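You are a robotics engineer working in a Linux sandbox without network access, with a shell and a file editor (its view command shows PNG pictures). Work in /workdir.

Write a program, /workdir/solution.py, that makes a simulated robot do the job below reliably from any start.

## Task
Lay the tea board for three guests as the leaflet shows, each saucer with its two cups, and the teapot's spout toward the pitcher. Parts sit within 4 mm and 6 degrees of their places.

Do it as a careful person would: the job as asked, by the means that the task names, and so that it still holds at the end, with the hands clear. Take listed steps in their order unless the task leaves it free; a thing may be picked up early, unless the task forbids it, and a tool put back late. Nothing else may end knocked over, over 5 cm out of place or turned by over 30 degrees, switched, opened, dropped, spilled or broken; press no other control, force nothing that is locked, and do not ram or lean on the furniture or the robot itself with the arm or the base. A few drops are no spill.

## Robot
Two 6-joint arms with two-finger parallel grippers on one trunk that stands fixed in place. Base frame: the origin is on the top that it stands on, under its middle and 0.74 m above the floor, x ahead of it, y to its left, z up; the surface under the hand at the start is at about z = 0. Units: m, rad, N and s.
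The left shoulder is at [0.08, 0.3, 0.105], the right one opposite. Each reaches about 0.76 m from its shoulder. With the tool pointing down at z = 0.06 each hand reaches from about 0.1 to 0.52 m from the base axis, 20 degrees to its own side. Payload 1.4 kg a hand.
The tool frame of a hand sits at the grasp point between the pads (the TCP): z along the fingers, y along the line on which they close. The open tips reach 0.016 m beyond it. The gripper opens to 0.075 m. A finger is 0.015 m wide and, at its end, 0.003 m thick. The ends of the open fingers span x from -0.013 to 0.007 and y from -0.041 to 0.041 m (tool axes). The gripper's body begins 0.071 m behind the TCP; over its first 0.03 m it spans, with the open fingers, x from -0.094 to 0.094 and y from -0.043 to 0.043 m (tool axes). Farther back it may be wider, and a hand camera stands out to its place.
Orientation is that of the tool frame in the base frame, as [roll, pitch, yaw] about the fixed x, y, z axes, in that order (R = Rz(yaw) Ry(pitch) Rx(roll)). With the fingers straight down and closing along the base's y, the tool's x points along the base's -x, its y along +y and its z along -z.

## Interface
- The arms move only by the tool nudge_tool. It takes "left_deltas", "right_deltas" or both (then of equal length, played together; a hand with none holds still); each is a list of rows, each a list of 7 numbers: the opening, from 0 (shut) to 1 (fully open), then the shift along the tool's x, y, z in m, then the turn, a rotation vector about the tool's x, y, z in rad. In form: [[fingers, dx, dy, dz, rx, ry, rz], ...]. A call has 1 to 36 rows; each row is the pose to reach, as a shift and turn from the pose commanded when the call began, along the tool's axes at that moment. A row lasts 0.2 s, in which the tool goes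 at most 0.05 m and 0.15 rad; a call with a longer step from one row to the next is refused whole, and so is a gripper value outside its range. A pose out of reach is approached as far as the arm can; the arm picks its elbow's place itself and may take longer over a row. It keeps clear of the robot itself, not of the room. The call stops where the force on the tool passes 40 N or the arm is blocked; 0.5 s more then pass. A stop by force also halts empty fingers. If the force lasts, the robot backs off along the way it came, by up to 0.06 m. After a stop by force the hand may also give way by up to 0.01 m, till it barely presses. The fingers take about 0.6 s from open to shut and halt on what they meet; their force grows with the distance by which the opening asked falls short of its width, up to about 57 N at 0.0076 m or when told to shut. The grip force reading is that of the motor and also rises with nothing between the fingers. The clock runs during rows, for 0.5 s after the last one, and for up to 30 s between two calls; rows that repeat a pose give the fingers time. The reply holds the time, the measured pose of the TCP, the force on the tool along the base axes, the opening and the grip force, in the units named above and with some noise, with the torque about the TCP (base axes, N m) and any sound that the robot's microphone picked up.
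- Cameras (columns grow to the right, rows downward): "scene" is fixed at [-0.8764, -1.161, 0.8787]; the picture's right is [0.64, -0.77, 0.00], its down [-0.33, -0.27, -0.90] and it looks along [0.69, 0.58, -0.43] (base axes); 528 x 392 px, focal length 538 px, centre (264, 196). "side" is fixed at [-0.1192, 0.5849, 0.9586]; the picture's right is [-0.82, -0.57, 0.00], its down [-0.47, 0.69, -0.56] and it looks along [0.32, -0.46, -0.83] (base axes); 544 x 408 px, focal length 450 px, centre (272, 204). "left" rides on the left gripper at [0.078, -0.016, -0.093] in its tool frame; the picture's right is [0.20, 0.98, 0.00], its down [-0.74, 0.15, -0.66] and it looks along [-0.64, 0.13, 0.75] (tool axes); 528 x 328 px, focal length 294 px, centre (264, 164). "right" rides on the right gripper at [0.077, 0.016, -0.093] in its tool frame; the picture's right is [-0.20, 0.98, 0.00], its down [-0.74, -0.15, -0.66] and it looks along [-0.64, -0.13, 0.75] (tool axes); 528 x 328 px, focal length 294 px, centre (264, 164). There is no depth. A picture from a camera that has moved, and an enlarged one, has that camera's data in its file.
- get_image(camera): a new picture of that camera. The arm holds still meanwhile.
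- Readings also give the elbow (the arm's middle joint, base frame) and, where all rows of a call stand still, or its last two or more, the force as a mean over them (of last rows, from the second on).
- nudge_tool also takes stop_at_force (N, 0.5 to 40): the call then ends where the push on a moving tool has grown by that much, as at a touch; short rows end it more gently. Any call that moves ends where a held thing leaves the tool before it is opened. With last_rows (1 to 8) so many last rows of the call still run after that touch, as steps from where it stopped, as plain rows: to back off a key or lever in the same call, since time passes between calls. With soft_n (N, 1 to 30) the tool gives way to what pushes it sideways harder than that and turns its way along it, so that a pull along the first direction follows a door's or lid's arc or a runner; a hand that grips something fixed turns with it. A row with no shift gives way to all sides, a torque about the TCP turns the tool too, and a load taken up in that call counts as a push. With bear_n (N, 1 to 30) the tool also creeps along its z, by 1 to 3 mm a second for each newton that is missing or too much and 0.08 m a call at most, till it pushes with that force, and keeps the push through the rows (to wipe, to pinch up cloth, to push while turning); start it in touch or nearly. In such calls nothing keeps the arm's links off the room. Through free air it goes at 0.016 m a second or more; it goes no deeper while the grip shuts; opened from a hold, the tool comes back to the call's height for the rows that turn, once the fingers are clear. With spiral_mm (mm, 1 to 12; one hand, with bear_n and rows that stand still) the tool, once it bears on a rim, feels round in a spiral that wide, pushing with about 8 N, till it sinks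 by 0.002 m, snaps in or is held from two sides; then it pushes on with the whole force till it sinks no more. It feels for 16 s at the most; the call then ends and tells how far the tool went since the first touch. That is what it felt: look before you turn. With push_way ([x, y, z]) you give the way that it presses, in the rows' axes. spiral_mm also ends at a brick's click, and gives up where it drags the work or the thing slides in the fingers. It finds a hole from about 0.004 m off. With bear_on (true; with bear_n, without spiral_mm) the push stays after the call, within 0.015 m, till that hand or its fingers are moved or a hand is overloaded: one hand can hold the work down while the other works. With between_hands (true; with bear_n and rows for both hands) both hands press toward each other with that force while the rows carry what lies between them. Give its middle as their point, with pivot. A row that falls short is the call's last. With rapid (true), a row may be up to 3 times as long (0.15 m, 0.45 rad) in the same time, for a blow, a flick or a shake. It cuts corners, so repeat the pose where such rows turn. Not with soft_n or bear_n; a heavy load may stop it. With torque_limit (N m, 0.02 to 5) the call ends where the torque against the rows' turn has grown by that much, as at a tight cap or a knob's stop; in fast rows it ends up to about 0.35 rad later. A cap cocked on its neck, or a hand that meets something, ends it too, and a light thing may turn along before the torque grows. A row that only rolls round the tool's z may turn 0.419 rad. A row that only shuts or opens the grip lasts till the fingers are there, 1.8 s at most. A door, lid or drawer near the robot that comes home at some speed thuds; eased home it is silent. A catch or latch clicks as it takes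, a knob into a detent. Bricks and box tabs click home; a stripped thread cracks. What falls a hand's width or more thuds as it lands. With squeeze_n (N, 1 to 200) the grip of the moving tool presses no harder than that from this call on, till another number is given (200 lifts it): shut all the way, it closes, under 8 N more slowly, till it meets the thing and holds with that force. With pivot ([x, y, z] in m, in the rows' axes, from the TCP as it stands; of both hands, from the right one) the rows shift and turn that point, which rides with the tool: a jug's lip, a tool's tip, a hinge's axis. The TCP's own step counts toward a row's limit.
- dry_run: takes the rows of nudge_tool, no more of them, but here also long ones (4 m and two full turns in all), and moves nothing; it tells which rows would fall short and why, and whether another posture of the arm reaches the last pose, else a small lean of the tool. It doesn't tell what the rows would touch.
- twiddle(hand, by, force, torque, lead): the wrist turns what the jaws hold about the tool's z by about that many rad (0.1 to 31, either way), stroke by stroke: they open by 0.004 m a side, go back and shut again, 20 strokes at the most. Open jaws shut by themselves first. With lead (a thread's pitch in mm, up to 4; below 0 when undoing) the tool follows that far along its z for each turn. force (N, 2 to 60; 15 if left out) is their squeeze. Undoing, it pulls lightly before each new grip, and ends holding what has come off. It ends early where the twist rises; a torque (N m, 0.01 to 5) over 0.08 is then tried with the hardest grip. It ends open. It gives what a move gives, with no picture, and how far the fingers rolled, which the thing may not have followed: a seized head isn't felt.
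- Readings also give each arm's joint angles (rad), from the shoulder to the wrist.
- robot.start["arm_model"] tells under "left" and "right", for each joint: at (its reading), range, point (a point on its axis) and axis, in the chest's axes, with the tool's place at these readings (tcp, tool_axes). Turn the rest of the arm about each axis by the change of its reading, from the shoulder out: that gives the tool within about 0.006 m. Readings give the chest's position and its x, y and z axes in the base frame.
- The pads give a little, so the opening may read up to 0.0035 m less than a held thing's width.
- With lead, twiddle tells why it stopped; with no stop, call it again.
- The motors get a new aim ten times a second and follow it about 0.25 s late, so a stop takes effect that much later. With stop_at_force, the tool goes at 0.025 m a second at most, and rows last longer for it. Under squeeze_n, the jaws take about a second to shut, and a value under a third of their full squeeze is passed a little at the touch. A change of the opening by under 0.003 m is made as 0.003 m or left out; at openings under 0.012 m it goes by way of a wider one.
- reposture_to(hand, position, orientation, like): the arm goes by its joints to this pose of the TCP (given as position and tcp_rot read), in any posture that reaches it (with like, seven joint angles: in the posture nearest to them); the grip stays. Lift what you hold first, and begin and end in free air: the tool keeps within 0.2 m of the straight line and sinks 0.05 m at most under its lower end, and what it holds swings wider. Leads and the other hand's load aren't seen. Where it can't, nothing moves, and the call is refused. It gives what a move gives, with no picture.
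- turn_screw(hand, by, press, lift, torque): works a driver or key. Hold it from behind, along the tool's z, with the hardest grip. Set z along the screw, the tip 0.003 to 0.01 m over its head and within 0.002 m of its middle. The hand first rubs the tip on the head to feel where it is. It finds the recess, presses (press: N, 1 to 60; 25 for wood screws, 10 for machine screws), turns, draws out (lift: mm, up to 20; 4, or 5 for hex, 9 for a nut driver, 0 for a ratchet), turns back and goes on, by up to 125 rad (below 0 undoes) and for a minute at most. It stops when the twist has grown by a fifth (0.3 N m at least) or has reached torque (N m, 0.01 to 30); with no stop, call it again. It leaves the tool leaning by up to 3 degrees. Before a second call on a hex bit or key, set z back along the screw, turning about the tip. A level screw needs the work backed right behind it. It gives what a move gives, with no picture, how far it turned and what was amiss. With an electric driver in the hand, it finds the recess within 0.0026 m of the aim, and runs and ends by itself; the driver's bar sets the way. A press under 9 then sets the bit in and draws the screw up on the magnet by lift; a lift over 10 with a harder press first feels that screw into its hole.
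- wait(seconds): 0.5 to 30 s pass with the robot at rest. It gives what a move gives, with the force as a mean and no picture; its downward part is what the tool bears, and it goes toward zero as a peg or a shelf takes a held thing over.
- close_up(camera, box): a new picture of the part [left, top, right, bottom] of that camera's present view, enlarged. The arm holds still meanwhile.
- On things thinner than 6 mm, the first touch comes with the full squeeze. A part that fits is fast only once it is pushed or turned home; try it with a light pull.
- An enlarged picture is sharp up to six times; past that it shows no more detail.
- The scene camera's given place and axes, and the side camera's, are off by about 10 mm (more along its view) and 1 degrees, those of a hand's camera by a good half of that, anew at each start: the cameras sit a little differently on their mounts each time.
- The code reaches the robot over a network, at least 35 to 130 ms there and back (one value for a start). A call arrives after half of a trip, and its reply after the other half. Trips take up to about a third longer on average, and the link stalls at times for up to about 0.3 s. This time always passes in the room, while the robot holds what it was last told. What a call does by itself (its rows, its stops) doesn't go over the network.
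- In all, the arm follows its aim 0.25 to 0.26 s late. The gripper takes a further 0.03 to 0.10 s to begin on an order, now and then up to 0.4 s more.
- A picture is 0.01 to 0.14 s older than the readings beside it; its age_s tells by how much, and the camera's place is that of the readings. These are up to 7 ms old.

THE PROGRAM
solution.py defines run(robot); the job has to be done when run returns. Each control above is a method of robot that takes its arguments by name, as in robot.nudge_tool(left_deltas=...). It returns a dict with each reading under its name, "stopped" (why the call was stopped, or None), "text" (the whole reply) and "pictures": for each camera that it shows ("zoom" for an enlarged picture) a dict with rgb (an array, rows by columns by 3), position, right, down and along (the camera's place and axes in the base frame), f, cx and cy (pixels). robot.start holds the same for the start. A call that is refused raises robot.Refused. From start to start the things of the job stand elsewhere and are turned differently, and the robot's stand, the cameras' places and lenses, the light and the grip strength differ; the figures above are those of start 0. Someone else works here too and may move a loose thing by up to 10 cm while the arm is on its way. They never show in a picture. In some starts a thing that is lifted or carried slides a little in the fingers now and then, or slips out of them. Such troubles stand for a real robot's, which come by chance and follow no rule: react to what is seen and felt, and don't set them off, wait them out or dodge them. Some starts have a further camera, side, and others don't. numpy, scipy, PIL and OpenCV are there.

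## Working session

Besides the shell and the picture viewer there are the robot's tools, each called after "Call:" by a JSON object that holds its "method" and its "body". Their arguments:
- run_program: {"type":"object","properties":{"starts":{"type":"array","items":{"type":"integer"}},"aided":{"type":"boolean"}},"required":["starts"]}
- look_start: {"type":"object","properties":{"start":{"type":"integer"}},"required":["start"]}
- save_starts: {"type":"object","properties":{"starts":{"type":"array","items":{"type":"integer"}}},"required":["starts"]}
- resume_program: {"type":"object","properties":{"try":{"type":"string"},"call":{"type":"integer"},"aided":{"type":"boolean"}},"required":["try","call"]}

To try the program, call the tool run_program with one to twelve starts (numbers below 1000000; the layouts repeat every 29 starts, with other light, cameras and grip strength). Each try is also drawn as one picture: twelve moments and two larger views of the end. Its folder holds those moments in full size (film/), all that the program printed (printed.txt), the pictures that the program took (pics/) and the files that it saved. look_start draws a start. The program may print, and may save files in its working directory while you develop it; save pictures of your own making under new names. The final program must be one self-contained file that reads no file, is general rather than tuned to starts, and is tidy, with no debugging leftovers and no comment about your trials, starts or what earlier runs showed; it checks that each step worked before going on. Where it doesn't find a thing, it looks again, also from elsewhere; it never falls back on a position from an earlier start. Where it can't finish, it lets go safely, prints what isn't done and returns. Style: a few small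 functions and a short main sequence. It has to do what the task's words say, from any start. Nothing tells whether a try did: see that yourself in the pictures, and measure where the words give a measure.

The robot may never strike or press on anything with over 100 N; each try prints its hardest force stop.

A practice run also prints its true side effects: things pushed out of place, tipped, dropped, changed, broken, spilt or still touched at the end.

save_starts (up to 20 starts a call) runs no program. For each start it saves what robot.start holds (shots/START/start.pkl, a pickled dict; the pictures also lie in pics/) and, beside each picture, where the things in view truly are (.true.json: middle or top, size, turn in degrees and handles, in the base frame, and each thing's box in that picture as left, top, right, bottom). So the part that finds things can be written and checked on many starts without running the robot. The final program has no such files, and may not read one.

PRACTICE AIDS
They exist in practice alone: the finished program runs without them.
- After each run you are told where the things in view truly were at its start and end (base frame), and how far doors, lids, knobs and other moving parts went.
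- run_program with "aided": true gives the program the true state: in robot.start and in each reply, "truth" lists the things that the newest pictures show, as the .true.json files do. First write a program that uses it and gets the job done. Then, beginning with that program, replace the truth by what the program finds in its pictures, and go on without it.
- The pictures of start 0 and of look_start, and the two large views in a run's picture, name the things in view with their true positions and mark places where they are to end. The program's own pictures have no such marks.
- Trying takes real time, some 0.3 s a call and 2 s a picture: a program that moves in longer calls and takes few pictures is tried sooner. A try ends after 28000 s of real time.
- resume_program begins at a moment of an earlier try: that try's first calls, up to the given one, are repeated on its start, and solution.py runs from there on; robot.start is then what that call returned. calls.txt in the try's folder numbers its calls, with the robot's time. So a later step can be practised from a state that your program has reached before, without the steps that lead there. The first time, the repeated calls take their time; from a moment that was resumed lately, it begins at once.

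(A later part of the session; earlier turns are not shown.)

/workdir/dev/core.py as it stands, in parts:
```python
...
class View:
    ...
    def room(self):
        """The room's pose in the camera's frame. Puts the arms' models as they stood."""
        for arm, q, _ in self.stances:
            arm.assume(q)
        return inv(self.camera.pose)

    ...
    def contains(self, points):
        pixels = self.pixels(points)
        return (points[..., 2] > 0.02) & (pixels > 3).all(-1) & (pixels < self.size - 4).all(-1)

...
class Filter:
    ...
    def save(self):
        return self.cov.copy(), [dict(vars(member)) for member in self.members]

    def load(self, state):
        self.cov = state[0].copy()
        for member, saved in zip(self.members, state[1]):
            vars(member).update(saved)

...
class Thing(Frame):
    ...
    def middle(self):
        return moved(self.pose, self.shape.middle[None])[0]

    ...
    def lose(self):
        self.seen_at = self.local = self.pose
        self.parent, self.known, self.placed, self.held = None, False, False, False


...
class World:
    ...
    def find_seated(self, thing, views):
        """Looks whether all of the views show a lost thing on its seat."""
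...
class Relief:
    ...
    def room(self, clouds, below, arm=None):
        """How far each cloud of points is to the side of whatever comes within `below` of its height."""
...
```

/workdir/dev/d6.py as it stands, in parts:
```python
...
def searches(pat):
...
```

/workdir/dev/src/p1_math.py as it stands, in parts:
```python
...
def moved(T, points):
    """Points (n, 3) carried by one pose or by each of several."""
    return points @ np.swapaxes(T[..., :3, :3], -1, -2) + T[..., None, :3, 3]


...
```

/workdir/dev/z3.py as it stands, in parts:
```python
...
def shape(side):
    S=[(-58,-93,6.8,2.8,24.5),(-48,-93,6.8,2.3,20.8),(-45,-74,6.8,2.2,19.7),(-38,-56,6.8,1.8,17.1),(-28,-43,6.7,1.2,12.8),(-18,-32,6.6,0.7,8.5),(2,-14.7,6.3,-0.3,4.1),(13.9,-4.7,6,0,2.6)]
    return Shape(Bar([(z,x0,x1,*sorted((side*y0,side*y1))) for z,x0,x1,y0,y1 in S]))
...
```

```bash
cd /workdir/dev; cat src/p9_job.py; cat mk.py
```

```text
# ---------------------------------------------------------------- the job

AIM_TO_TAKE = np.array([2 * MM, 2 * MM, 2 * MM, 2 * DEG, 2 * DEG, 2 * DEG])
AIM_TO_PUT = np.array([0.9 * MM, 0.9 * MM, 2.5 * MM, 1 * DEG, 1 * DEG, 0.8 * DEG])
PATIENCE = 32
TRIES_TO_ENTER = np.array([(0, 0), (0, 0), (1, 1), (-1, -1), (1, -1), (-1, 1)]) * 1.5 * MM


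def mirrored(arm, posture):
    return np.array(posture) * [arm.sign, 1, 1, 1, arm.sign, arm.sign]


class Job:
    """The steps of the job. One arm works at a time, while the other is parked."""

    def __init__(self, robot):
        self.robot, self.world = robot, World()
        self.arms = [Arm(robot, self.world.filter, side) for side in ("left", "right")]
        self.board, *self.parts = self.world.things.values()
        self.busy, self.cameras = None, []

    def travel(self, arm, posture):
        """Takes an arm to a posture, with the other one out of its way."""
        if self.busy not in (None, arm):
            self.park()
        self.busy = arm
        arm.follow(*plan_route(self.world, arm, posture))

    def park(self):
        if self.busy:
            self.travel(self.busy, mirrored(self.busy, PARK))
        self.busy = None

    def look(self, arm, *watched, anew=False, closely=False):
        """Refines what is near by new pictures. Fails if a watched thing, or one on the table, is not there."""
        views = [arm.look()]
        if closely:
            views += [camera.close_up(watched[0].middle, 0.1, self.arms) for camera in self.cameras]
        seen = {thing: self.world.track(views, thing, anew and thing in watched)
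                for thing in self.world.near(arm.pose[:3, 3], watched)}
        for thing in seen:
            missed = seen[thing] is False and not any(seen[other] for other in seen if other.parent is thing)
            if missed and thing.held:
                raise Failed(f"the {thing.name} has shifted in the fingers")
            if missed and (thing in watched or thing.parent is None):
                thing.lose()
                self.world.find([thing], views[:1], 0.45)
                if not arm.load or thing in watched:
                    raise Failed(f"the {thing.name} is not where it was")

    def survey(self):
        """Sweeps both cameras over the table and finds the board, the leaflet and the parts."""
        world, views = self.world, []
        for arm in self.arms:
            world.check_fingers(arm)
            for posture in SCAN:
                arm.follow(mirrored(arm, posture))
                views.append(arm.look())
            arm.opening, arm.camera.table_hue = 1.0, table_hue(views[-len(SCAN):])
        world.find([self.board], views)
        if not self.board.known:
            self.search(self.board)
        world.find_leaflet(views)
        for least in (0.55, 0.25):
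            world.find([part for part in self.parts if not part.known], views, least)

    def enlist_cameras(self):
        """Locates the room's cameras by the board. Those that show it well give a second sight of each seat."""
        for name in sorted(self.robot.start["pictures"].keys() & {"scene", "side"}):
            camera = Camera(self.world.filter, self.robot, name, np.r_[0.008, 0.008, 0.02, [0.8 * DEG] * 3])
            views = (camera.close_up(self.board.middle, reach, self.arms) for reach in (0.5, 0.2))
            if all(self.world.refine([view], self.board)[view][1] > 0.55 for view in views):
                self.cameras.append(camera)
        note("cameras", self.cameras)

    def views_of(self, point, sides):
        """Pictures of a point from several sides, taken as they are asked for."""
        for arm, posture in islice(lookouts(self.world, self.arms, point), sides):
            self.travel(arm, posture)
            yield arm.look()

    def search(self, thing):
        """Looks for a thing from where it last was outward, and from three sides wherever there is a clue to it."""
        world, middle = self.world, self.board.pose[:3, 3]
        last = middle if thing.seen_at is None else thing.seen_at[:3, 3]
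        sweep = [np.array([x, middle[1] + y, 0]) for y in np.arange(-0.6, 0.7, 0.2) for x in (0.1, 0.3, 0.5, 0.7)]
        sweep.sort(key=lambda point: np.linalg.norm(point - last))
        aims = [(last, 3, 0.08, [])] + [(point, 1, 0, []) for point in sweep] + [(point, 2, np.inf, []) for point in sweep]
        followed = []
        while aims and not thing.known:
            point, sides, reach, earlier = aims.pop(0)
            views = [*self.views_of(point * [1, 1, 0], sides), *earlier][:sides]
            if thing.support and thing.support.known and not is_apart(point, [thing.target[:3, 3]], min(reach, 0.1)):
                world.find_seated(thing, views)
            clues = world.clues(thing, views) if views and not thing.known else []
            if near := [clue for clue in clues if not is_apart(clue, [point], reach)]:
                world.identify(thing, views, near)
            aims[:0] = [(clue, 3, 0.08, views) for clue in clues if is_apart(clue, followed + near, 0.05)]
            followed += clues
        if not thing.known:
            raise Missing(f"the {thing.name} is not to be seen")

    def approach(self, arm, thing, pose, gap):
        """Brings the hand to a pose on a thing, and looks at the thing twice on the way."""
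        arm.opening = gap / FULL_GAP
        arm.tried.append(thing.pose @ pose)
        self.travel(arm, arm.joints(standoff(thing.pose @ pose)))
        self.look(arm, thing, anew=True)
        relief = surroundings(self.world, thing) if gap else Relief(self.world.solids(but=thing))
        off = length(step_of(inv(arm.pose) @ standoff(thing.pose @ pose)))
        if off > 0.7 or effort(arm, thing.pose @ pose, gap, thing.way_up, relief, below=-MM) == np.inf:
            raise Failed(f"the {thing.name} has to be taken in another way")
        if off > 0.15:
            arm.glide(standoff(thing.pose @ pose))
        try:
            arm.glide(standoff(thing.pose @ pose, 0.4))
            self.look(arm, thing)
            arm.glide(thing.pose @ pose, 0.3)
            arm.creep(thing.pose @ pose, PINCH, AIM_TO_TAKE, 3)
            note("grasp", arm, thing, pose)
            if np.linalg.norm(arm.miss(thing.pose @ pose, PINCH)[:3]) > 4 * MM:
                raise Failed(f"the fingers can't get at the {thing.name}")
        except Failed:
            arm.withdraw()
            raise

    def take(self, thing, move):
        """Picks a thing up."""
        arm, kind, lift = move.arm, move.kind or thing.kind, thing.way_up
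        self.approach(arm, thing, move.pick, kind.open_gap)
        arm.grip(0, kind.squeeze)
        if abs(arm.gap - (kind.width - 1) * MM) > 5 * MM:
            arm.grip(kind.open_gap)
            arm.withdraw()
            thing.lose()
            raise Failed(f"the fingers missed the {thing.name}")
        arm.load, arm.held_gap = thing, arm.gap
        thing.hold(arm.hand, move.level, move.grip)
        arm.glide(shift(z=lift) @ arm.pose)

    def drag(self, thing, arm, press, way):
        """Drags a thing over the table to where it can be taken."""
        self.approach(arm, thing, inv(thing.pose) @ shift(z=6 * MM) @ thing.pose @ press, 0)
        hand = shift(z=-3.5 * MM) @ thing.pose @ press
        arm.glide(hand, 0.2)
        arm.glide(way @ hand, 0.25)
        arm.glide(shift(z=0.02) @ arm.pose)
        thing.local = way @ thing.local
        thing.lose()

    def put(self, arm):
        """Sets the held thing into its seat."""
        thing = arm.load
        rim, drop = thing.kind.depth * MM, thing.kind.drop * MM
        short_of = drop + min(rim / 2, 4 * MM)

        def hand(height, aside=(0, 0)):
            return shift(*aside, height) @ thing.target @ inv(thing.local)

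        arm.tried.append(hand(drop))
        self.travel(arm, arm.joints(hand(rim + 0.015)))
        self.look(arm, thing, thing.support, anew=True, closely=True)
        relief = Relief(self.world.solids(but=thing))
        if effort(arm, hand(short_of), thing.kind.free_gap, 0, relief, below=-MM) == np.inf:
            raise Failed(f"the {thing.name} has slid too far in the fingers")
        if length(step_of(inv(arm.pose) @ hand(rim + 0.015))) > 1.5:
            self.travel(arm, arm.joints(hand(rim + 0.015)))
        for tries, aside in enumerate(TRIES_TO_ENTER):
            arm.glide(hand(rim + 0.004, aside))
            self.look(arm, thing, thing.support, closely=True)
            arm.creep(hand(rim + 0.003, aside), thing.local, AIM_TO_PUT, 5)
            note("lower", arm, thing, hand(0))
            if arm.lower(hand(rim - 4.5 * MM, aside), thing.local, wriggle=True):
                for height in (*np.arange(rim - 0.01, drop + 0.003, -0.014), drop - 1 * MM):
                    if not arm.lower(shift(z=-arm.miss(hand(height), thing.local)[2]) @ arm.pose, thing.local):
                        break
            self.look(arm, thing, thing.support, closely=True)
            note("down", arm, thing, hand(drop))
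            if thing.fits(1.2, drop) or tries and thing.fits(1.0, short_of):
                return self.let_go(arm, thing.support)
            arm.glide(shift(z=0.004 - arm.miss(hand(rim), thing.local)[2]) @ arm.pose)
        raise Failed(f"the {thing.name} does not go into its seat")

    def put_aside(self, arm, spot):
        """Sets the held thing down on the table."""
        thing = arm.load
        self.travel(arm, arm.joints(shift(z=0.02) @ spot @ inv(thing.local)))
        with suppress(Failed):
            self.look(arm, thing)
        arm.glide(shift(z=0.005) @ spot @ inv(thing.local))
        arm.glide(shift(z=-1 * MM) @ spot @ inv(thing.local), 0.2)
        self.let_go(arm, None)

    def let_go(self, arm, support):
        """Opens the fingers, draws the hand back and looks at what it has set down."""
        thing, arm.load = arm.load, None
        arm.assume(arm.q)
        thing.release(support)
        arm.grip(max(thing.kind.free_gap, arm.held_gap + 12 * MM))
        arm.withdraw()
        self.look(arm, thing, anew=True, closely=bool(support))
        note("placed", arm, thing)

    def free_hand(self):
        """Sets down what a failed step has left in the hand, or takes a shut hand up."""
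        arm = self.busy
        if arm and arm.load:
            self.put_aside(arm, nearest_spot(self.world, arm))
        elif arm and arm.opening == 0:
            arm.withdraw()
            arm.grip(FULL_GAP)

    def carry(self, thing, move):
        """Makes a move. What had toppled is then looked at afresh."""
        toppled = thing.toppled
        self.take(thing, move)
        if move.spot is None:
            return self.put(move.arm)
        self.put_aside(move.arm, move.spot)
        if toppled:
            thing.lose()

    def advance(self, part, in_turn):
        """Does the next thing that brings a part nearer to its seat, where it goes only in its turn."""
        world, arms = self.world, self.arms
        thing = world.top_of(part)
        move = plan_move(world, arms, thing, aside=thing is not part or not in_turn)
        if move.cost > 4.5 and (drag := plan_drag(world, arms, thing, move)):
            return self.drag(thing, *drag)
        if move.cost == np.inf:
            thing = world.neighbour(thing)
            move = plan_move(world, arms, thing, aside=True)
        if move.cost == np.inf:
            thing.lose()
            raise Failed(f"no hand can take the {thing.name}")
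        self.carry(thing, move)

    def step(self):
        """Works on the first part that is not in place, or on one that has fallen."""
        self.free_hand()
        for thing in self.world.things.values():
            if not thing.known:
                self.search(thing)
        waiting = [part for part in self.parts if not part.placed]
        part = next((part for part in waiting if part.fallen), waiting[0])
        if not part.is_seated():
            self.advance(part, in_turn=part is waiting[0])
        part.placed = part.is_seated()

    def lay(self):
        """Brings the parts to their seats in order, and tries again where a step fails."""
        best, setbacks, trouble = 0, 0, "a part does not sit right"
        while (done := sum(part.placed for part in self.parts)) < len(self.parts):
            if done > best:
                best, setbacks = done, 0
                for arm in self.arms:
                    arm.tried.clear()
            if (setbacks := setbacks + 1) > PATIENCE:
                raise Failed(f"gave up: {trouble}")
            try:
                self.step()
            except Missing:
                raise
            except Failed as failure:
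                trouble = failure
                note("trouble", trouble)

    def overviews(self):
        """Pictures of both halves of the board, by the hands' cameras and by the room's."""
        halves = moved(self.board.pose, np.array([[0, 0.09, 0.04], [0, -0.09, 0.04]]))
        for half in halves:
            yield from self.views_of(half, 3)
        self.park()
        for camera, half in product(self.cameras, halves):
            yield camera.close_up(half, 0.13, self.arms)

    def inspect(self):
        """Looks over the laid board. A part is lost if most views show it out of its place."""
        votes = dict.fromkeys(self.parts, 0)
        for view in self.overviews():
            self.world.track([view], self.board)
            for part in self.parts:
                part.placed = False
                seen = self.world.track([view], part)
                good = seen and part.is_seated(allowance=1.3)
                note("vote", part, seen, good)
                votes[part] += 0 if seen is None else 1 if good else -1
                if not part.is_seated():
                    part.bed()
                part.placed = True
        for part in self.parts:
            if votes[part] < 0:
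                part.lose()
        note("inspected", self, votes)

    def finish(self):
        """Lets go of anything that is still held, takes the hands clear and tells what is left."""
        with suppress(Failed):
            self.free_hand()
        with suppress(Failed):
            if self.busy and self.busy.load:
                self.busy.glide(shift(z=-0.3) @ self.busy.pose, stop_at_force=12)
                self.let_go(self.busy, None)
        with suppress(Failed):
            self.park()
        left = [part.name for part in self.parts if not part.placed]
        print("Not in place: " + ", ".join(left) if left else "The tea board is laid.")


def run(robot):
    job = Job(robot)
    try:
        job.survey()
        job.enlist_cameras()
        for _ in range(3):
            job.lay()
            job.inspect()
            if all(part.placed for part in job.parts):
                break
    except Failed as trouble:
        print("Stopped:", trouble)
    job.finish()
import glob,sys
def source(*extra): return ''.join(open(f).read() for f in sorted(glob.glob('/workdir/dev/src/p*.py'))+['/workdir/dev/'+e for e in extra]).rstrip()+'\n'
if __name__=='__main__':
    open('/workdir/dev/core.py','w').write(source())
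    if len(sys.argv)>1: open('/workdir/solution.py','w').write(source(*[a for a in sys.argv[1:] if a!='final']))
```

```bash
cd /workdir/dev; cat hooks.py; cat d6.py; cat t4.py; cat replay.py
```

```text
# ---------------------------------------------------------------- development hooks
import os, pickle, resource, time, traceback
START = int(os.getcwd().rpartition("start")[2]) if "start" in os.getcwd() else 0; INJECT = 1000 <= START < 2000; LIMIT = 2600 if INJECT else 1900
np.set_printoptions(precision=1, suppress=True, linewidth=200)
cv2.setNumThreads(1)
DEV = dict(calls=0, t=0.0, log=None, tracks=[], votes={})


def say(*a):
    if DEV["log"] is None: DEV["log"] = open("log.txt", "w")
    if DEV["tracks"]: print("      see", *DEV["tracks"], file=DEV["log"]); DEV["tracks"].clear()
    if a != ("",): print(f"[{DEV['calls']} {DEV['t']:.0f}s]", *a, flush=True, file=DEV["log"])


def mmdeg(T): return step_of(T) / spread(MM, DEG)
def short(n): return "".join(w[0] for w in n.split()) if " " in n else n
def tilt_of(G): return round(np.arctan2(-G[2, 0], -G[2, 2]) / DEG)


def note(tag, *a):
    if tag == "track":
        t, seen, counts, options, k, start = a; m, turn, shifts, _ = options[k]
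        fmt = lambda m: "/".join(f"{x * 100:.0f}" if c else "-" for x, c in zip(m, counts))
        was = start[1][t.filter.members.index(t)]["local"]
        extra = f"<{'T' if not np.allclose(turn, np.eye(4)) else 'W'}{shifts}:{fmt(options[0][0])}{mmdeg(inv(was) @ t.local)}>" if shifts else ""
        DEV["tracks"].append(f"{'' if seen else '!'}{short(t.name)}:{'/'.join(f'{c:.0f}' for c in counts)}={fmt(m)}{extra}")
    elif tag == "cameras": say("CAMERAS", *[(c.name, mmdeg(inv(c.nominal) @ c.local)) for c in a[0]])
    elif tag == "drag": say("DRAG", a[0].name, a[1][0], a[1][1][-1][:2, 3] * 1e3 if a[1][1] else "")
    elif tag == "righting":
        t, m = a; ang = lambda v: round(np.arccos(np.clip(v, -1, 1)) / DEG)
        say("RIGHT", t.name, ang(t.up[2]), t.middle * 1e3, *(["none"] if m.cost == np.inf else [f"{m.cost:.1f}", m.arm.side, f"w{m.kind.width:.0f}", ang(-(t.pose @ m.pick)[2, 2]), ">", ang(-(m.spot @ m.grip)[2, 2]), "up", ang((m.spot @ inv(t.kind.rest))[2, 2]), m.spot[:2, 3] * 1e3]))
    elif tag == "fallen" and a[1] > 0.5: DEV["tracks"].append(f"{'f' if a[0].fallen else 'S'}{np.arccos(a[0].up[2].clip(-1, 1)) / DEG:.0f}:{a[1]:.2f}*{a[2]}")
    elif tag == "seated": say("seated?", a[0].name, a[1], *[f"{c}/{h:.2f}/{f:.2f}" for c, h, f in a[2]])
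    elif tag == "inspected":
        say("INSPECT", *[f"{short(t.name)}:{DEV['votes'].get(t)}" for t in a[1]]); DEV["votes"] = {}
        for t, s in a[1].items():
            if s < 0: say("LOST", t.name)
    elif tag == "vote": DEV["votes"][a[0]] = DEV["votes"].get(a[0], "") + ("." if a[1] is None else "+" if a[2] else "x" if a[1] else "!")
    elif tag == "play":
        arm, steps, options, r = a
        if r["stopped"] or "spiral_mm" in options or "reach" in r["text"]: say("STOP", (r["stopped"] or "")[:60], "|", "".join(l for l in r["text"].split("\n") if "out of reach" in l)[62:130])
    elif tag == "plan":
        t, here, there, m = a
        if m.cost == np.inf: return say("PLAN none", t.name, [min(c.min() for c in e.values()) for e in (here, there)], t.pose[:3, 3] * 1e3)
        say("PLAN", t.name, f"{m.cost:.1f}", m.arm.side, "tilt", tilt_of(t.pose @ m.pick), tilt_of((t.target if m.spot is None else m.spot) @ m.grip), "at", t.pose[:3, 3] * 1e3, "" if m.spot is None else ("spot", m.spot[:2, 3] * 1e3))
    elif tag == "route":
        level = max(len(list(a[2](*leg))) for leg in zip(a[1], a[1][1:]))
        if level > 1: say("route tight", level, len(a[1]))
    elif tag == "grasp":
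        arm, t, m = a; say("grasp", arm.miss(t.pose @ m, PINCH) / spread(MM, DEG))
    elif tag in ("lower", "down"):
        arm, t, h = a; say("blocked" if tag == "down" and not t.fits(1.2, t.kind.drop * MM) else tag, arm.miss(h, t.local) / spread(MM, DEG), "F", np.array(DEV["last"][arm.side + "_ft_force"]), f"gap {arm.gap * 1e3:.1f}")
    elif tag == "circle": say("   circle", f"{a[1] * 1e3:.1f}", a[2][:3] * 1e3, a[3] / spread(MM, DEG), "F", np.array(DEV["last"][a[0].side + "_ft_force"]))
    elif tag == "placed":
        arm, t = a; say("PLACED" if t.is_seated() else "PUT" if t.parent else "ASIDE", t.name, mmdeg(inv(t.target) @ t.pose) if t.parent else "")
    elif tag == "trouble": say("TROUBLE", a[0])
    elif tag == "find" and DEV["calls"] > 70: say("find", a[1].name, f"{a[2]:.2f}", a[3], a[4], a[5][:3, 3] * 1e3)


class Recorder:
    def __init__(self, robot):
        self.robot, self.start, self.Refused = robot, robot.start, robot.Refused
        self.file = open("rec.pkl", "wb"); self.dump("start", {}, robot.start)
    def dump(self, name, kw, r):
        light = dict(r, pictures={c: {k: v for k, v in p.items() if k != "rgb"} for c, p in r.get("pictures", {}).items()})
        pickle.dump((name, kw, light), self.file); self.file.flush()
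    def __getattr__(self, name):
        def call(**kw):
            if DEV["tracks"]: say("")
            r = getattr(self.robot, name)(**kw); DEV["calls"] += 1; DEV["t"] = r.get("time", DEV["t"])
            if name == "nudge_tool": DEV["last"] = r
            DEV["truth"] = r.get("truth", [])
            self.dump(name, kw, r)
            if DEV["t"] > LIMIT: raise TimeoutError("dev limit")
            return r
        return call


def event(*a):
    if "events" not in DEV: DEV["events"] = open("events.pkl", "wb")
    pickle.dump((DEV["calls"], *a), DEV["events"]); DEV["events"].flush()


def logged(cls, name, describe):
    plain = getattr(cls, name)
    def call(self, *a, **k):
        if not DEV.get("inside"): event(name, *describe(self, *a, **k))
        DEV["inside"] = DEV.get("inside", 0) + 1
        try: return plain(self, *a, **k)
        finally: DEV["inside"] -= 1
    setattr(cls, name, call)


def dump_look(job, arm, first):
    if "looks" not in DEV: DEV["looks"] = open("looks.pkl", "wb")
    for a in job.arms: a.assume(a.q)
    pickle.dump(dict(call=first, last=DEV["calls"], side=arm.side, gap=arm.gap, hand=arm.pose, load=arm.load and arm.load.name, poses={t.name: t.pose for t in job.world.known()},
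                     cameras={c.name: c.pose for c in (arm.camera, *job.cameras)}, links={a.side: (a.foot.pose @ a.chain.links, a.hand.pose, a.gap) for a in job.arms}, leaflet=job.world.fixtures[-1][1]), DEV["looks"]); DEV["looks"].flush()


plain_look = Job.look
def dumped_look(job, arm, *a, **k):
    first = DEV["calls"] + 1
    try: return plain_look(job, arm, *a, **k)
    finally: dump_look(job, arm, first)
Job.look = dumped_look
logged(Job, "look", lambda job, arm, *w, **k: (arm.side, [t.name for t in w], k, [t.name for t in job.parts if t.placed]))
logged(Job, "search", lambda job, t: (t.name,))
logged(Job, "inspect", lambda job: ())
logged(Thing, "hold", lambda t, hand, level, grip: (t.name, t.filter.members.index(hand), level, grip))
logged(Thing, "release", lambda t, support: (t.name, bool(support)))
logged(Thing, "lose", lambda t: (t.name, t.local))
plain_views = Job.views_of
def dumped_views(job, *a):
    for view in plain_views(job, *a):
        first = DEV["calls"]
        try: yield view
        finally: dump_look(job, view.stances[0][0], first)
Job.views_of = dumped_views
plain_run = run
def run(robot):
    t0 = time.time()
    try: plain_run(Recorder(robot))
    except Exception: say(traceback.format_exc()); print("CRASH", traceback.format_exc()[-200:])
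    say("END real", round(time.time() - t0), "cpu", round(time.process_time()), "rss", resource.getrusage(0).ru_maxrss // 1024)


def dump_state(job):
    F = job.world.filter; index = {id(m): k for k, m in enumerate(F.members)}
    keep = ("local", "errors", "q", "links", "known", "placed", "held", "fallen", "seen_at", "table_hue")
    return dict(cov=F.cov.copy(), cameras=[c.name for c in job.cameras], leaflet=job.world.fixtures[3][1], arms=[(a.reading, a.gap, a.opening) for a in job.arms], busy=job.busy and job.busy.side,
                members=[dict({k: v for k, v in vars(m).items() if k in keep}, parent=index.get(id(m.parent))) for m in F.members])


NAME = {'drip pan':'pan','bamboo grate':'grate','clay teapot':'teapot','teapot infuser':'infuser','clay lid':'lid','sharing pitcher':'pitcher','copper strainer':'strainer','tool block':'block','bamboo scoop':'scoop','pot brush':'brush'}
def truth_of(thing): return next(((t["centre"], t["tilt"]) for t in DEV.get("truth", []) if NAME.get(t["name"], t["name"].replace("oblong ", "")) == thing.name), None)
plain_search = Job.search
def dumped_search(job, thing):
    if "searches" not in DEV: DEV["searches"] = open("searches.pkl", "wb")
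    say("SEARCH", thing.name); pickle.dump(dict(call=DEV["calls"], name=thing.name, state=dump_state(job)), DEV["searches"]); DEV["searches"].flush()
    try: return plain_search(job, thing)
    finally: say("FOUND" if thing.known else "NOT FOUND", thing.name, thing.middle * 1e3, round(np.arccos(thing.up[2].clip(-1, 1)) / DEG), "seat" if thing.parent else "fallen" if thing.fallen else "table", "truth", truth_of(thing))
Job.search = dumped_search

if INJECT:
    RNG = np.random.default_rng(START)
    pools = (["infuser", "pitcher"], ["block", "scoop", "teapot", "lid", "strainer", "brush"], ["green aroma cup", "white aroma cup"], ["green tasting cup", "white tasting cup", "white saucer"])
    DROPS = {str(RNG.choice(p)) for p in pools} | {str(RNG.choice(pools[1]))}
    plain_put, plain_hold = Job.put, Job.take
    def put(job, arm):
        thing, W = arm.load, job.world
        if thing.name not in DROPS: return plain_put(job, arm)
        DROPS.remove(thing.name); relief = Relief(W.solids(but=thing)); over = RNG.random() < 0.4; spots = free_spots(W, thing, relief, np.eye(4)); want = RNG.uniform(40, 90) * DEG
        spots = spots[np.abs(spots[:, 1, 3] - job.board.pose[1, 3]) < 0.42]
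        for k in range(1200):
            at = thing.target[:3, 3] + [*RNG.uniform(-.07, .07, 2), 0] if over and k < 600 else spots[RNG.integers(len(spots)), :3, 3]
            pose = flat(*at[:2], 0, RNG.uniform(0, 2 * np.pi)) @ spin(X_AXIS, want * (1 - k % 600 / 900)) @ spin(Z_AXIS, RNG.uniform(0, 2 * np.pi)) @ thing.kind.rest; skin = moved(pose, thing.shape.skin)
            hand = shift(z=0.04 + (relief.widened[relief.cells(skin)][:, 3] - skin[:, 2]).max()) @ pose @ inv(thing.local)
            if hand[2, 2] > -0.3: continue
            q = arm.joints(hand)
            if leeway(q) > 0.15 and arm.sign * q[0] > -0.8 and relief.room(arm.cloud(q, arm.body(FULL_GAP)), 0.02, arm) > 0.014: break
        else: return plain_put(job, arm)
        job.travel(arm, q); arm.assume(arm.q); say("INJECT drop", thing.name, "over" if over else "", thing.middle * 1e3); thing.lose(); arm.load = None; arm.grip(FULL_GAP)
        raise Failed("injected drop")
    Job.put = put
    plain_thing_hold = Thing.hold
    def hold(thing, *a):
        plain_thing_hold(thing, *a)
        if RNG.random() < 0.25 and not thing.fallen:
            off = np.array([RNG.uniform(-4, 4), 0, RNG.uniform(-5, 2), 0, RNG.uniform(-10, 10), 0]); say("INJECT slide", thing.name, off)
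            thing.local = PINCH @ pose_of(off * spread(MM, DEG)) @ inv(PINCH) @ thing.local; thing.filter.reset(thing.span, thing.play())
    Thing.hold = hold
"""identify on drop samples (k<29) and on the searches of runs"""
from dd import *
NAME = {'drip pan':'pan','bamboo grate':'grate','clay teapot':'teapot','teapot infuser':'infuser','clay lid':'lid','sharing pitcher':'pitcher','copper strainer':'strainer','tool block':'block','bamboo scoop':'scoop','pot brush':'brush'}
def searches(pat):
    for run in sorted(glob.glob('/workdir/runs/'+pat)):
        if not os.path.exists(run+'/searches.pkl'): continue
        seen=set()
        for s in pickles(run+'/searches.pkl'):
            stub=Stub(run); R=stub.R; job=restore(stub,s['state']); t=job.world.things[s['name']]; V=[]; tr=None
            for k in range(s['call']+1,min(s['call']+10,len(R))):
                if R[k][0]=='close_up' or len(V)==3 or (R[k][0]=='nudge_tool' and 'squeeze_n' in R[k][1]): break
                if R[k][0]=='nudge_tool':
                    for a in job.arms:
                        if a.side+'_deltas' in R[k][1]: a.read(R[k][2])
                if R[k][0]=='get_image':
                    stub.k=k-1; V.append({a.side:a for a in job.arms}[R[k][1]['camera']].look()); tr=next((x for x in R[k][2].get('truth',[]) if NAME.get(x['name'],x['name'].replace('oblong ',''))==t.name),tr)
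            key=(t.name,tr and tuple(np.round(tr['centre'],2)))
            if tr and key not in seen: seen.add(key); yield f"{run[-4:]}:{s['call']}",job,t,V,tr
def samples():
    for k in range(1,29):
        job,t,V,F,tr=sample(k); yield k,job,t,V,tr
def note(tag,*a):
    if tag=='fallen': L.append((round((a[1]-.4)*a[2]),('f' if a[0].fallen else 'S')+f'{np.arccos(a[0].up[2].clip(-1,1))/DEG:.0f}'))
if __name__=='__main__':
  core.note=note
  for k,job,t,V,tr in (samples() if sys.argv[1]=='s' else searches(sys.argv[1])):
    W=job.world; c=np.array(tr['centre']); t0=time.time(); L=[]
    if any(W.find_seated(t,v) for v in V): print(k,t.name,'SEATED',tr['centre']); continue
    C=W.clues(t,V); near=[p for p in C if not is_apart(p,[c],0.08)]
    if near: W.identify(t,V,near)
    best={}
    for e,n in sorted(L,reverse=True): best.setdefault(n[0]+str(round(int(n[1:])/30)),f'{n}:{e}')
    print(k,t.name,'truth',tr['tilt'],len(V),'clues',len(C),len(near),t.known and ('f' if t.fallen else 'S')+f'{np.arccos(t.up[2].clip(-1,1))/DEG:.0f} {np.linalg.norm(t.middle-c)*1e3:.0f}mm |',*list(best.values())[:4],f'{time.time()-t0:.0f}s',flush=True)
from d6 import *; from PIL import Image
core.note=lambda *a:0
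run='/workdir/runs/033_start18'; s=next(iter(pickles(run+'/searches.pkl'))); stub=Stub(run); R=stub.R; job=restore(stub,s['state']); W=job.world; t=W.things['pan']
print(t.seen_at[:3,3], [(a.side,np.round(q/DEG)) for a,q in lookouts(W,job.arms,t.seen_at[:3,3]*[1,1,0])])
ims=[]
for k in (56,58,61,80):
    for a in job.arms:
        for j in range(k):
            if R[j][0]=='nudge_tool' and a.side+'_deltas' in R[j][1]: a.read(R[j][2])
    stub.k=k-1; v={a.side:a for a in job.arms}[R[k][1]['camera']].look(); im=v.rgb.copy()
    for pose in (t.seen_at,t.target):
        for p in v.pixels(moved(v.room@pose,v.edges(t.shape,v.room@pose,[])[0])): cv2.circle(im,tuple(int(x) for x in p),1,(255,0,0),-1)
    pal=np.array([(160,150,120),(255,255,255),(255,255,0),(200,0,0),(0,200,0),(0,0,255),(0,0,0)],'u1')
    ims.append(np.vstack([im,pal[v.colours]])); print(k,[np.round(c*1e3) for c in W.clues(t,[v])])
Image.fromarray(np.hstack(ims)).save('a.png')
"""Replays a run with its own solution.py (or with core.py + hooks if 'new'), dumping the looks."""
import sys,os,pickle,importlib.util,numpy as np
from PIL import Image
class Done(BaseException): pass
def records(run):
    f=open(f'{run}/rec.pkl','rb'); out=[]
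    while True:
        try: out.append(pickle.load(f))
        except EOFError: return out
import functools,glob
@functools.cache
def files(run):
    F=sorted((f for f in glob.glob(f'{run}/pics/*.png') if '/000_' not in f),key=lambda f:int(os.path.basename(f).split('_')[0]))
    return dict(zip([k for k,r in enumerate(records(run)) if r[0] in('get_image','close_up')],F))
def with_pics(run,k,r):
    for c,p in r.get('pictures',{}).items(): p['rgb']=np.array(Image.open(files(run)[k] if k else f'{run}/pics/000_{c}.png'))[...,:3]
    return r
class Stub:
    class Refused(Exception): pass
    def __init__(s,run,last=None): s.run,s.R,s.k=run,records(run)[:last],0; s.start=with_pics(run,0,s.R[0][2])
    def __getattr__(s,name):
        def call(**kw):
            s.k+=1
            if s.k>=len(s.R) or s.R[s.k][0]!=name: print('replay ends at',s.k,name); raise Done
            r=s.R[s.k][2]; return with_pics(s.run,s.k,dict(r,pictures={c:dict(p) for c,p in r.get('pictures',{}).items()}))
        return call
def module(path):
    spec=importlib.util.spec_from_file_location('sol',path); m=importlib.util.module_from_spec(spec); sys.modules['sol']=m; spec.loader.exec_module(m); return m
if __name__=='__main__':
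    run=os.path.abspath(sys.argv[1]); m=module(run+'/solution.py'); stub=Stub(run); f=open(run+'/looks.pkl','wb'); look=m.Job.look
    def dumped(job,arm,*a,**k):
        out=look(job,arm,*a,**k); pickle.dump(dict(call=stub.k,side=arm.side,q=arm.q,gap=arm.gap,mount=arm.camera.local,camera=arm.camera.pose,hue=arm.table_hue,load=arm.load and arm.load.name,poses={t.name:t.pose for t in job.world.known()},seen={t.name:v for t,v in out[1].items()}),f); return out
    m.Job.look=dumped; m.note=lambda *a:None
    try: m.plain_run(stub)
    except Done: pass
```

```bash
cd /workdir/dev; cat src/p7_arm.py; head -30 src/p1_math.py
```

```text
# ---------------------------------------------------------------- the arms

ROW = np.array([0.04, 0.13])
HELD_UP = 2.3 * MM
CIRCLE = np.array([(np.cos(t), np.sin(t), np.sin(2 * t)) for t in np.arange(9) * np.pi / 4] + [(0, 0, 0)])


def length(step):
    """A step's length in rows at full speed."""
    return np.max(np.linalg.norm(step.reshape(2, 3), axis=1) / ROW)


def standoff(hand, share=1.0):
    """Where the open hand waits and looks before it comes to a pose, and where it goes from there."""
    return shift(z=0.02 * share) @ hand @ shift(0.015 * share, 0, -0.04 * share)


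def eased(rows):
    """The shares of a way that is gone in about so many rows, with half steps at both ends."""
    count = int(np.ceil(rows))
    return np.r_[(np.arange(count) + 0.5) / count, 1] if rows > 0.15 else np.ones(1)


class Arm:
    """One arm: what is known of its errors, and how it moves."""

    def __init__(self, robot, filter, side):
        self.robot, self.side, self.sign = robot, side, 1 if side == "left" else -1
        self.base = shift(0.06, 0.3 * self.sign)
        self.foot = Frame(filter, self.base, spread(7 * MM, 0.5 * DEG))
        self.chain = Chain(filter, self.foot)
        self.hand = Frame(filter, np.eye(4), spread(0.5 * MM, 0.15 * DEG), self.chain)
        self.read(robot.start)
        self.camera = Camera(filter, robot, side, spread(4 * MM, 0.5 * DEG), self.hand, self.reading)
        self.fingers = {k: Frame(filter, shift(y=k * self.gap / 2), spread(0.3 * MM, 0.003), self.hand) for k in FINGERS}
        self.opening, self.load, self.held_gap, self.tried = 0.0, None, 0.0, []

    def read(self, reply):
        axes = Rotation.from_euler("xyz", reply[self.side + "_tcp_rot"]).as_matrix()
        self.gap, self.force = reply[self.side + "_finger_gap"], np.linalg.norm(reply[self.side + "_ft_force"])
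        self.stand_at(frame(reply[self.side + "_position"], axes))

    def stand_at(self, reading):
        self.reading, self.q = reading, inverse(inv(self.base) @ reading)
        self.assume(self.q)

    def assume(self, q):
        """Moves the model to a posture. The hand's unexplained error fades with the distance."""
        if q is not self.chain.q:
            keep, hand = 0.9 * np.exp(-np.linalg.norm(q - self.chain.q) / 0.6), self.hand
            hand.filter.replace(hand.span, keep * np.eye(len(hand.filter.cov))[hand.span])
            hand.filter.cov[hand.span, hand.span] += (1 - keep ** 2) * np.diag(hand.sigma ** 2)
            hand.local = pose_of(keep * step_of(hand.local))
            self.chain.set(q)

    @property
    def pose(self):
        self.assume(self.q)
        return self.hand.pose

    def joints(self, hands):
        """The readings at which the hand truly has these poses."""
        q = inverse(inv(self.foot.pose) @ hands @ inv(self.hand.local))
        return q - self.chain.slack(q - self.chain.slack(q))

    def links(self, q):
        """Where the links and the hand truly are at these readings."""
        return self.foot.pose @ forward(q + self.chain.slack(q))

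    def body(self, gap):
        """Points all over the hand, in its frame."""
        return np.vstack([finger_points(gap), HAND_BODY, moved(self.camera.local, CAMERA_BODY)])

    def headroom(self, q):
        """How much nearer the robot lets the hand come to its own body, at these readings."""
        links = self.base @ forward(q)
        balls = moved(links[..., 6, :, :], HAND_BALLS[:, :3] * [1, self.sign, 1])
        gaps = np.minimum(TRUNK.distance(balls), UPPER_ARM_BODY.distance(moved(inv(links[..., 1, :, :]), balls)))
        return (gaps - HAND_BALLS[:, 3]).min(-1)

    def cloud(self, q, body):
        """Points all over the forearm and the hand's body in the room, at these readings."""
        links = self.links(q)
        return np.concatenate([moved(links[..., 2, :, :], FOREARM_BODY), moved(links[..., 6, :, :], body)], -2)

    def screens(self, gap):
        """The parts of the arm that may hide things: (shape, pose)."""
        hand, links = self.hand.pose, self.foot.pose @ self.chain.links
        fingers = [(shape, hand @ shift(y=side * gap / 2)) for side, shape in FINGER_SCREENS.items()]
        return fingers + [(PALM, hand)] + [(shape, links[k]) for k, shape in LINK_SCREENS.items()]

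    def look(self):
        """A new picture; its camera's place also tells where the hand has come to rest."""
        picture = self.robot.get_image(camera=self.side)["pictures"][self.side]
        self.stand_at(camera_pose(picture) @ inv(self.camera.nominal))
        return View(self.camera, picture, [self])

    def play(self, steps, **options):
        """Plays steps from where the hand is."""
        lead = np.linspace(0, steps[0], int(length(steps[0])) + 2)[1:-1]
        rows = [[self.opening, *step] for step in (*lead, *steps)]
        try:
            reply = self.robot.nudge_tool(**{self.side + "_deltas": rows}, **options)
        except self.robot.Refused as refusal:
            raise Failed(f"a move was refused: {refusal}")
        self.read(reply)
        note("play", self, steps, options, reply)
        if self.load and (self.gap < self.held_gap - 7 * MM or "left the tool" in str(reply["stopped"])):
            self.load.lose()
            self.load = None
            raise Failed("it slipped out of the fingers")
        return reply["stopped"]

    def follow(self, *postures):
        """Goes from posture to posture by the joints."""
        poses = []
        for start, end in zip((self.q, *postures), postures):
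            way = self.base @ forward(np.linspace(start, end, 400))[:, 6]
            rows = np.cumsum([length(step_of(step)) for step in inv(way[:-1]) @ way[1:]])
            poses += list(way[1:][np.searchsorted(rows, rows[-1] * eased(rows[-1]))])
        for k in range(0, len(poses), 30):
            if self.play([step_of(inv(self.reading) @ pose) for pose in poses[k:k + 30]]):
                raise Failed("the arm was stopped on its way")

    def glide(self, hand, pace=0.5, **options):
        """Goes straight to a pose. True if nothing stopped it."""
        step = step_of(inv(self.pose) @ hand)
        return not self.play(eased(length(step) / pace)[:, None] * step, **options)

    def miss(self, hand, point):
        """How far a point of the hand is from where a pose would have it, along the room's axes."""
        back = shift(*-(hand @ point)[:3, 3])
        return step_of(back @ self.pose @ inv(back @ hand))

    def creep(self, hand, point, tolerances, tries):
        """Corrects the pose until a point of the hand is where it should be, or the hand bears on something."""
        for _ in range(tries):
            if np.linalg.norm(self.miss(hand, point) / tolerances) > 1 and self.force < 22:
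                self.glide(hand)

    def lower(self, hand, point, wriggle=False):
        """Goes down to a pose, in growing circles while it is held up. True if a point of the hand gets there."""
        self.glide(hand, 0.2)
        aim, pivot = hand, shift(*(hand @ point)[:3, 3])
        for radius in (2.2 * MM, 3.5 * MM, 5 * MM)[:2 + wriggle]:
            miss = self.miss(hand, point)
            if miss[2] > HELD_UP or wriggle:
                x, y, turn = CIRCLE.T * radius
                centre = shift(*-miss[:2] / 2, -MM * (miss[2] > HELD_UP))
                circle = shift(x, y) @ centre @ pivot @ spin(Z_AXIS, turn / 0.12) @ inv(pivot) @ aim
                self.play([step_of(step) for step in inv(aim) @ circle])
                note("circle", self, radius, miss, self.miss(hand, point))
                aim, wriggle = circle[-1], False
        arrived = self.miss(hand, point)[2] < HELD_UP
        if np.linalg.norm(self.miss(aim, point)[:3]) > HELD_UP:
            self.play([step_of(inv(aim) @ shift(z=1 * MM) @ self.pose)])
        return arrived

    def withdraw(self):
        self.glide(standoff(self.pose))

    def grip(self, gap, squeeze=20):
        self.opening = min(gap / FULL_GAP, 1.0)
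        self.play(np.zeros((2, 6)), squeeze_n=squeeze)


"""Lays the tea board for three guests, as the leaflet shows.

The hand cameras find every part by its colour and fit a model of its edges.
One Kalman filter holds the parts' poses and the errors of both arms, so each
picture also calibrates the arm that took it.
"""
from contextlib import suppress
from dataclasses import dataclass, replace
from functools import cached_property
from itertools import islice, product

import cv2
import numpy as np
from scipy import ndimage
from scipy.sparse.csgraph import dijkstra
from scipy.spatial import ConvexHull
from scipy.spatial.transform import Rotation

MM = 0.001
DEG = np.pi / 180
X_AXIS, Y_AXIS, Z_AXIS = range(3)


class Failed(Exception):
    """A step did not work."""


class Missing(Failed):
    """A thing is nowhere to be seen."""
```

```bash
cd /workdir/dev; export OMP_NUM_THREADS=1 OPENBLAS_NUM_THREADS=1; python mk.py; cat dd.py | head -50; python t4.py; grep -h "SEARCH\|FOUND" /workdir/runs/03[0-3]_start*/log.txt | grep -c seat; grep "FOUND" /workdir/runs/03[0-3]_start*/log.txt | grep "seat" | cut -c1-200
```

```text
"""drop samples: sample(k) -> job, thing, hand views, fixed views, truth"""
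import sys,time,core; from core import *; from replay import *; from ov import pickles,draw; from mont import mont,Image
np.set_printoptions(precision=1,suppress=True,linewidth=190); core.note=lambda *a:0
D=[(run,d) for run in sorted(glob.glob('/workdir/runs/029_start*')) for d in pickles(run+'/drops.pkl')]
STUBS={}
def restore(stub,S):
    job=Job(stub); W=job.world
    job.cameras=[Camera(W.filter,stub,n,np.r_[0.008,0.008,0.02,[0.8*DEG]*3]) for n in sorted(stub.start['pictures'].keys()&{'scene','side'})]
    W.filter.cov=S['cov'].copy(); W.fixtures.append((LEAFLET,S['leaflet']))
    for m,s in zip(W.filter.members,S['members']): vars(m).update(s); m.parent=None if s['parent'] is None else W.filter.members[s['parent']]
    for a,(r,g,o) in zip(job.arms,S['arms']): a.reading,a.gap,a.opening,a.q=r,g,o,a.chain.q
    return job
def sample(k):
    run,d=D[k]; stub=STUBS.setdefault(run,None) or Stub(run); STUBS[run]=stub; job=restore(stub,d['state']); arms={a.side:a for a in job.arms}; V=[]; F=[]
    for c,name in d['shots']:
        stub.k=c-1
        if name in arms: V.append(arms[name].look())
        else:
            for a,(r,g) in zip(job.arms,d['arms']): a.stand_at(r); a.gap=g
            F.append(next(x for x in job.cameras if x.name==name).close_up(np.array(d['truth']['centre']),0.12,job.arms))
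    return job,job.world.things[d['name']],V,F,d['truth']
def crop(v,point,size=200,reach=0.09):
    p=moved(v.room,np.array([point]))[0]; u=v.pixels(p); w=2*reach*v.focal/p[2]; s=size/w; g=(v.rgb/max(np.percentile(v.rgb,99),60)).clip(0,1)**0.6*255
    M=np.array([[s,0,size/2-u[0]*s],[0,s,size/2-u[1]*s]]); return cv2.warpAffine(g.astype('u1'),M,(size,size),flags=cv2.INTER_CUBIC),M
if __name__=='__main__':
    ims=[]
    for k in map(int,sys.argv[1:]):
        job,t,V,F,tr=sample(k); print(k,t.name,tr['centre'],tr.get('tilt'))
        for v in (V+[V[-1]]*3)[:3]:
            im=crop(v,tr['centre'],210)[0]; cv2.putText(im,str(k),(3,16),0,.6,(255,0,255),2); ims.append(im)
    Image.fromarray(mont(ims,6)).save('a.png')
[ 0.  -0.2  0. ] [('right', array([ 57., -11.,  15.,  82.,  21.,  96.])), ('left', array([-68.,   8.,   9.,  58., -38.,  71.])), ('right', array([  37.,  -14.,   23.,   84.,   20., -105.]))]
56 [array([   7., -151.,   32.]), array([393., -98.,  32.])]
58 [array([ 103., -150.,   32.]), array([ 354., -109.,   33.]), array([517., 290.,  10.])]
61 [array([372.,   1.,  32.]), array([299.,  14.,  27.])]
80 [array([349.,  35.,  32.]), array([401., -77.,  32.]), array([281.,  81.,  30.])]
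18
/workdir/runs/030_start1029/log.txt:[605 1692s] NOT FOUND pitcher [ 416.  -217.5   53.2] 0 seat truth ([8.306, -4.432, -60.738], 86)
/workdir/runs/031_start11/log.txt:[146 373s] FOUND pitcher [ 412.8 -313.6   51.8] 2 seat truth ([0.72, -0.533, 0.033], 0)
/workdir/runs/031_start11/log.txt:[553 1405s] NOT FOUND pitcher [ 410.6 -315.2   53.4] 0 seat truth ([0.72, -0.533, 0.033], 0)
/workdir/runs/033_start18/log.txt:[61 134s] FOUND pan [364.7  75.6  21.5] 16 seat truth ([0.011, -0.157, 0.015], 0)
/workdir/runs/033_start18/log.txt:[80 197s] FOUND pan [359.   74.5  21.4] 9 seat truth ([0.011, -0.157, 0.015], 0)
/workdir/runs/033_start18/log.txt:[133 375s] FOUND pan [358.7  74.2  23.6] 8 seat truth ([0.011, -0.157, 0.015], 0)
/workdir/runs/033_start18/log.txt:[165 496s] FOUND pan [357.7  73.5  21.5] 9 seat truth ([0.011, -0.157, 0.015], 0)
/workdir/runs/033_start18/log.txt:[198 592s] FOUND pan [357.   73.4  21.7] 9 seat truth ([0.011, -0.157, 0.015], 0)
/workdir/runs/033_start18/log.txt:[218 654s] FOUND pan [356.8  73.5  21.5] 9 seat truth ([0.011, -0.157, 0.015], 0)
/workdir/runs/033_start18/log.txt:[252 760s] FOUND pan [356.4  73.6  21.6] 9 seat truth ([0.011, -0.157, 0.015], 0)
/workdir/runs/033_start18/log.txt:[280 845s] FOUND pan [355.8  73.7  22.1] 9 seat truth ([0.011, -0.157, 0.015], 0)
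/workdir/runs/033_start18/log.txt:[300 906s] FOUND pan [355.4  73.7  21.6] 9 seat truth ([0.011, -0.157, 0.015], 0)
/workdir/runs/033_start18/log.txt:[322 977s] FOUND pan [355.7  73.7  22.2] 9 seat truth ([0.011, -0.157, 0.015], 0)
/workdir/runs/033_start18/log.txt:[376 1137s] FOUND pan [355.2  74.6  23.4] 9 seat truth ([0.011, -0.157, 0.015], 0)
/workdir/runs/033_start18/log.txt:[401 1204s] FOUND pan [355.6  73.7  21.5] 9 seat truth ([0.011, -0.157, 0.015], 0)
/workdir/runs/033_start18/log.txt:[430 1305s] FOUND pan [355.3  73.7  21.7] 9 seat truth ([0.011, -0.157, 0.015], 0)
/workdir/runs/033_start18/log.txt:[454 1390s] FOUND pan [355.4  73.8  21.7] 10 seat truth ([0.011, -0.157, 0.015], 0)
/workdir/runs/033_start20/log.txt:[824 1263s] FOUND pitcher [420.7 -18.7  55.8] 1 seat truth ([0.418, -0.017, 0.053], 0)
```

```bash
cd /workdir/dev; export OMP_NUM_THREADS=1 OPENBLAS_NUM_THREADS=1; cat > t15.py <<'E'
from d6 import *
L=[]
def note(tag,*a):
    if tag=='seated': L.append((a[1],[f"{c}/{h:.2f}/{f:.2f}" for c,h,f in a[2]]))
core.note=note
for k,job,t,V,tr in searches(sys.argv[1]):
    W=job.world; S=W.filter.save(); flags={p:(p.known,p.placed) for p in job.parts}
    if len(V)<2: continue
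    for p in job.parts:
        if not p.support.known or not (p.support.placed or p.support is job.board): continue
        inview=sum(v.contains(moved(v.room@p.target,p.shape.skin)).mean()>0.8 for v in V)
        if inview<2: continue
        want=p.placed if p is not t else np.linalg.norm(np.array(tr['centre'])-moved(p.target,p.shape.middle[None])[0])<0.02
        L.clear(); p.lose(); W.find_seated(p,V); got=p.known
        print('OK ' if got==want else 'BAD',k,p.name,'want',bool(want),*L,flush=True)
        W.filter.load(S)
        for q in job.parts: q.known,q.placed=flags[q]
E
(timeout 550 python t15.py '03[01]_start*' > o1.txt 2>&1 &) ; timeout 550 python t15.py '03[23]_start*' > o2.txt 2>&1; sleep 20; cat o1.txt o2.txt | grep -c OK;  cat o1.txt o2.txt | grep -v OK | cut -c1-170
```

```text
50
BAD 1028:207 pitcher want True (True, ['109/0.58/0.45', '106/0.60/0.68', '100/0.42/0.19'])
BAD 1028:606 pan want True (True, ['60/0.97/0.07', '53/0.72/0.16'])
BAD 1028:606 infuser want True (True, ['57/0.88/0.04'])
BAD 1028:606 lid want True (True, ['95/0.90/1.00'])
BAD 1028:606 pitcher want True (None, [])
BAD 1028:606 block want True (True, ['102/0.91/0.79'])
BAD 1028:606 brush want True (None, [])
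BAD 1030:142 pan want True (True, ['91/0.91/0.10'])
BAD 1030:142 grate want True (True, ['192/0.90/0.12', '166/0.93/0.27', '189/0.87/0.45'])
BAD 1030:142 white saucer want False (True, ['230/0.73/0.31', '170/0.62/0.25', '235/0.66/0.31'])
BAD 1030:710 green saucer want True (None, [])
BAD 1030:710 white aroma cup want True (True, ['109/0.63/1.00'])
BAD 1031:243 pan want True (None, [])
BAD 1031:243 grate want True (None, [])
BAD 1031:243 teapot want True (None, [])
BAD 1031:243 infuser want True (None, [])
BAD 1031:633 pan want True (None, [])
BAD 1031:633 block want True (None, [])
BAD 1031:633 green saucer want True (None, [])
BAD 1032:140 pan want True (True, ['48/0.95/0.01', '43/0.87/0.07'])
BAD 1032:306 pan want True (True, ['44/0.78/0.01', '85/0.96/0.06'])
BAD 1032:306 infuser want True (True, ['59/0.78/0.00', '72/0.81/0.01'])
BAD rt20:820 pan want True (True, [])
BAD rt20:820 teapot want True (True, ['76/0.79/0.88'])
BAD rt20:820 infuser want True (None, [])
BAD rt20:820 block want True (None, [])
BAD rt20:820 green saucer want True (True, ['47/0.49/0.67'])
BAD rt20:820 white saucer want True (True, ['63/0.66/0.78', '80/0.57/0.65'])
BAD rt20:820 green aroma cup want True (True, ['55/0.92/0.92'])
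BAD rt20:820 blue aroma cup want True (True, ['110/0.68/0.95', '123/0.59/0.98'])
BAD rt20:820 green tasting cup want True (True, ['55/0.73/0.89'])
BAD rt27:580 brush want True (True, ['141/0.91/0.56'])
```

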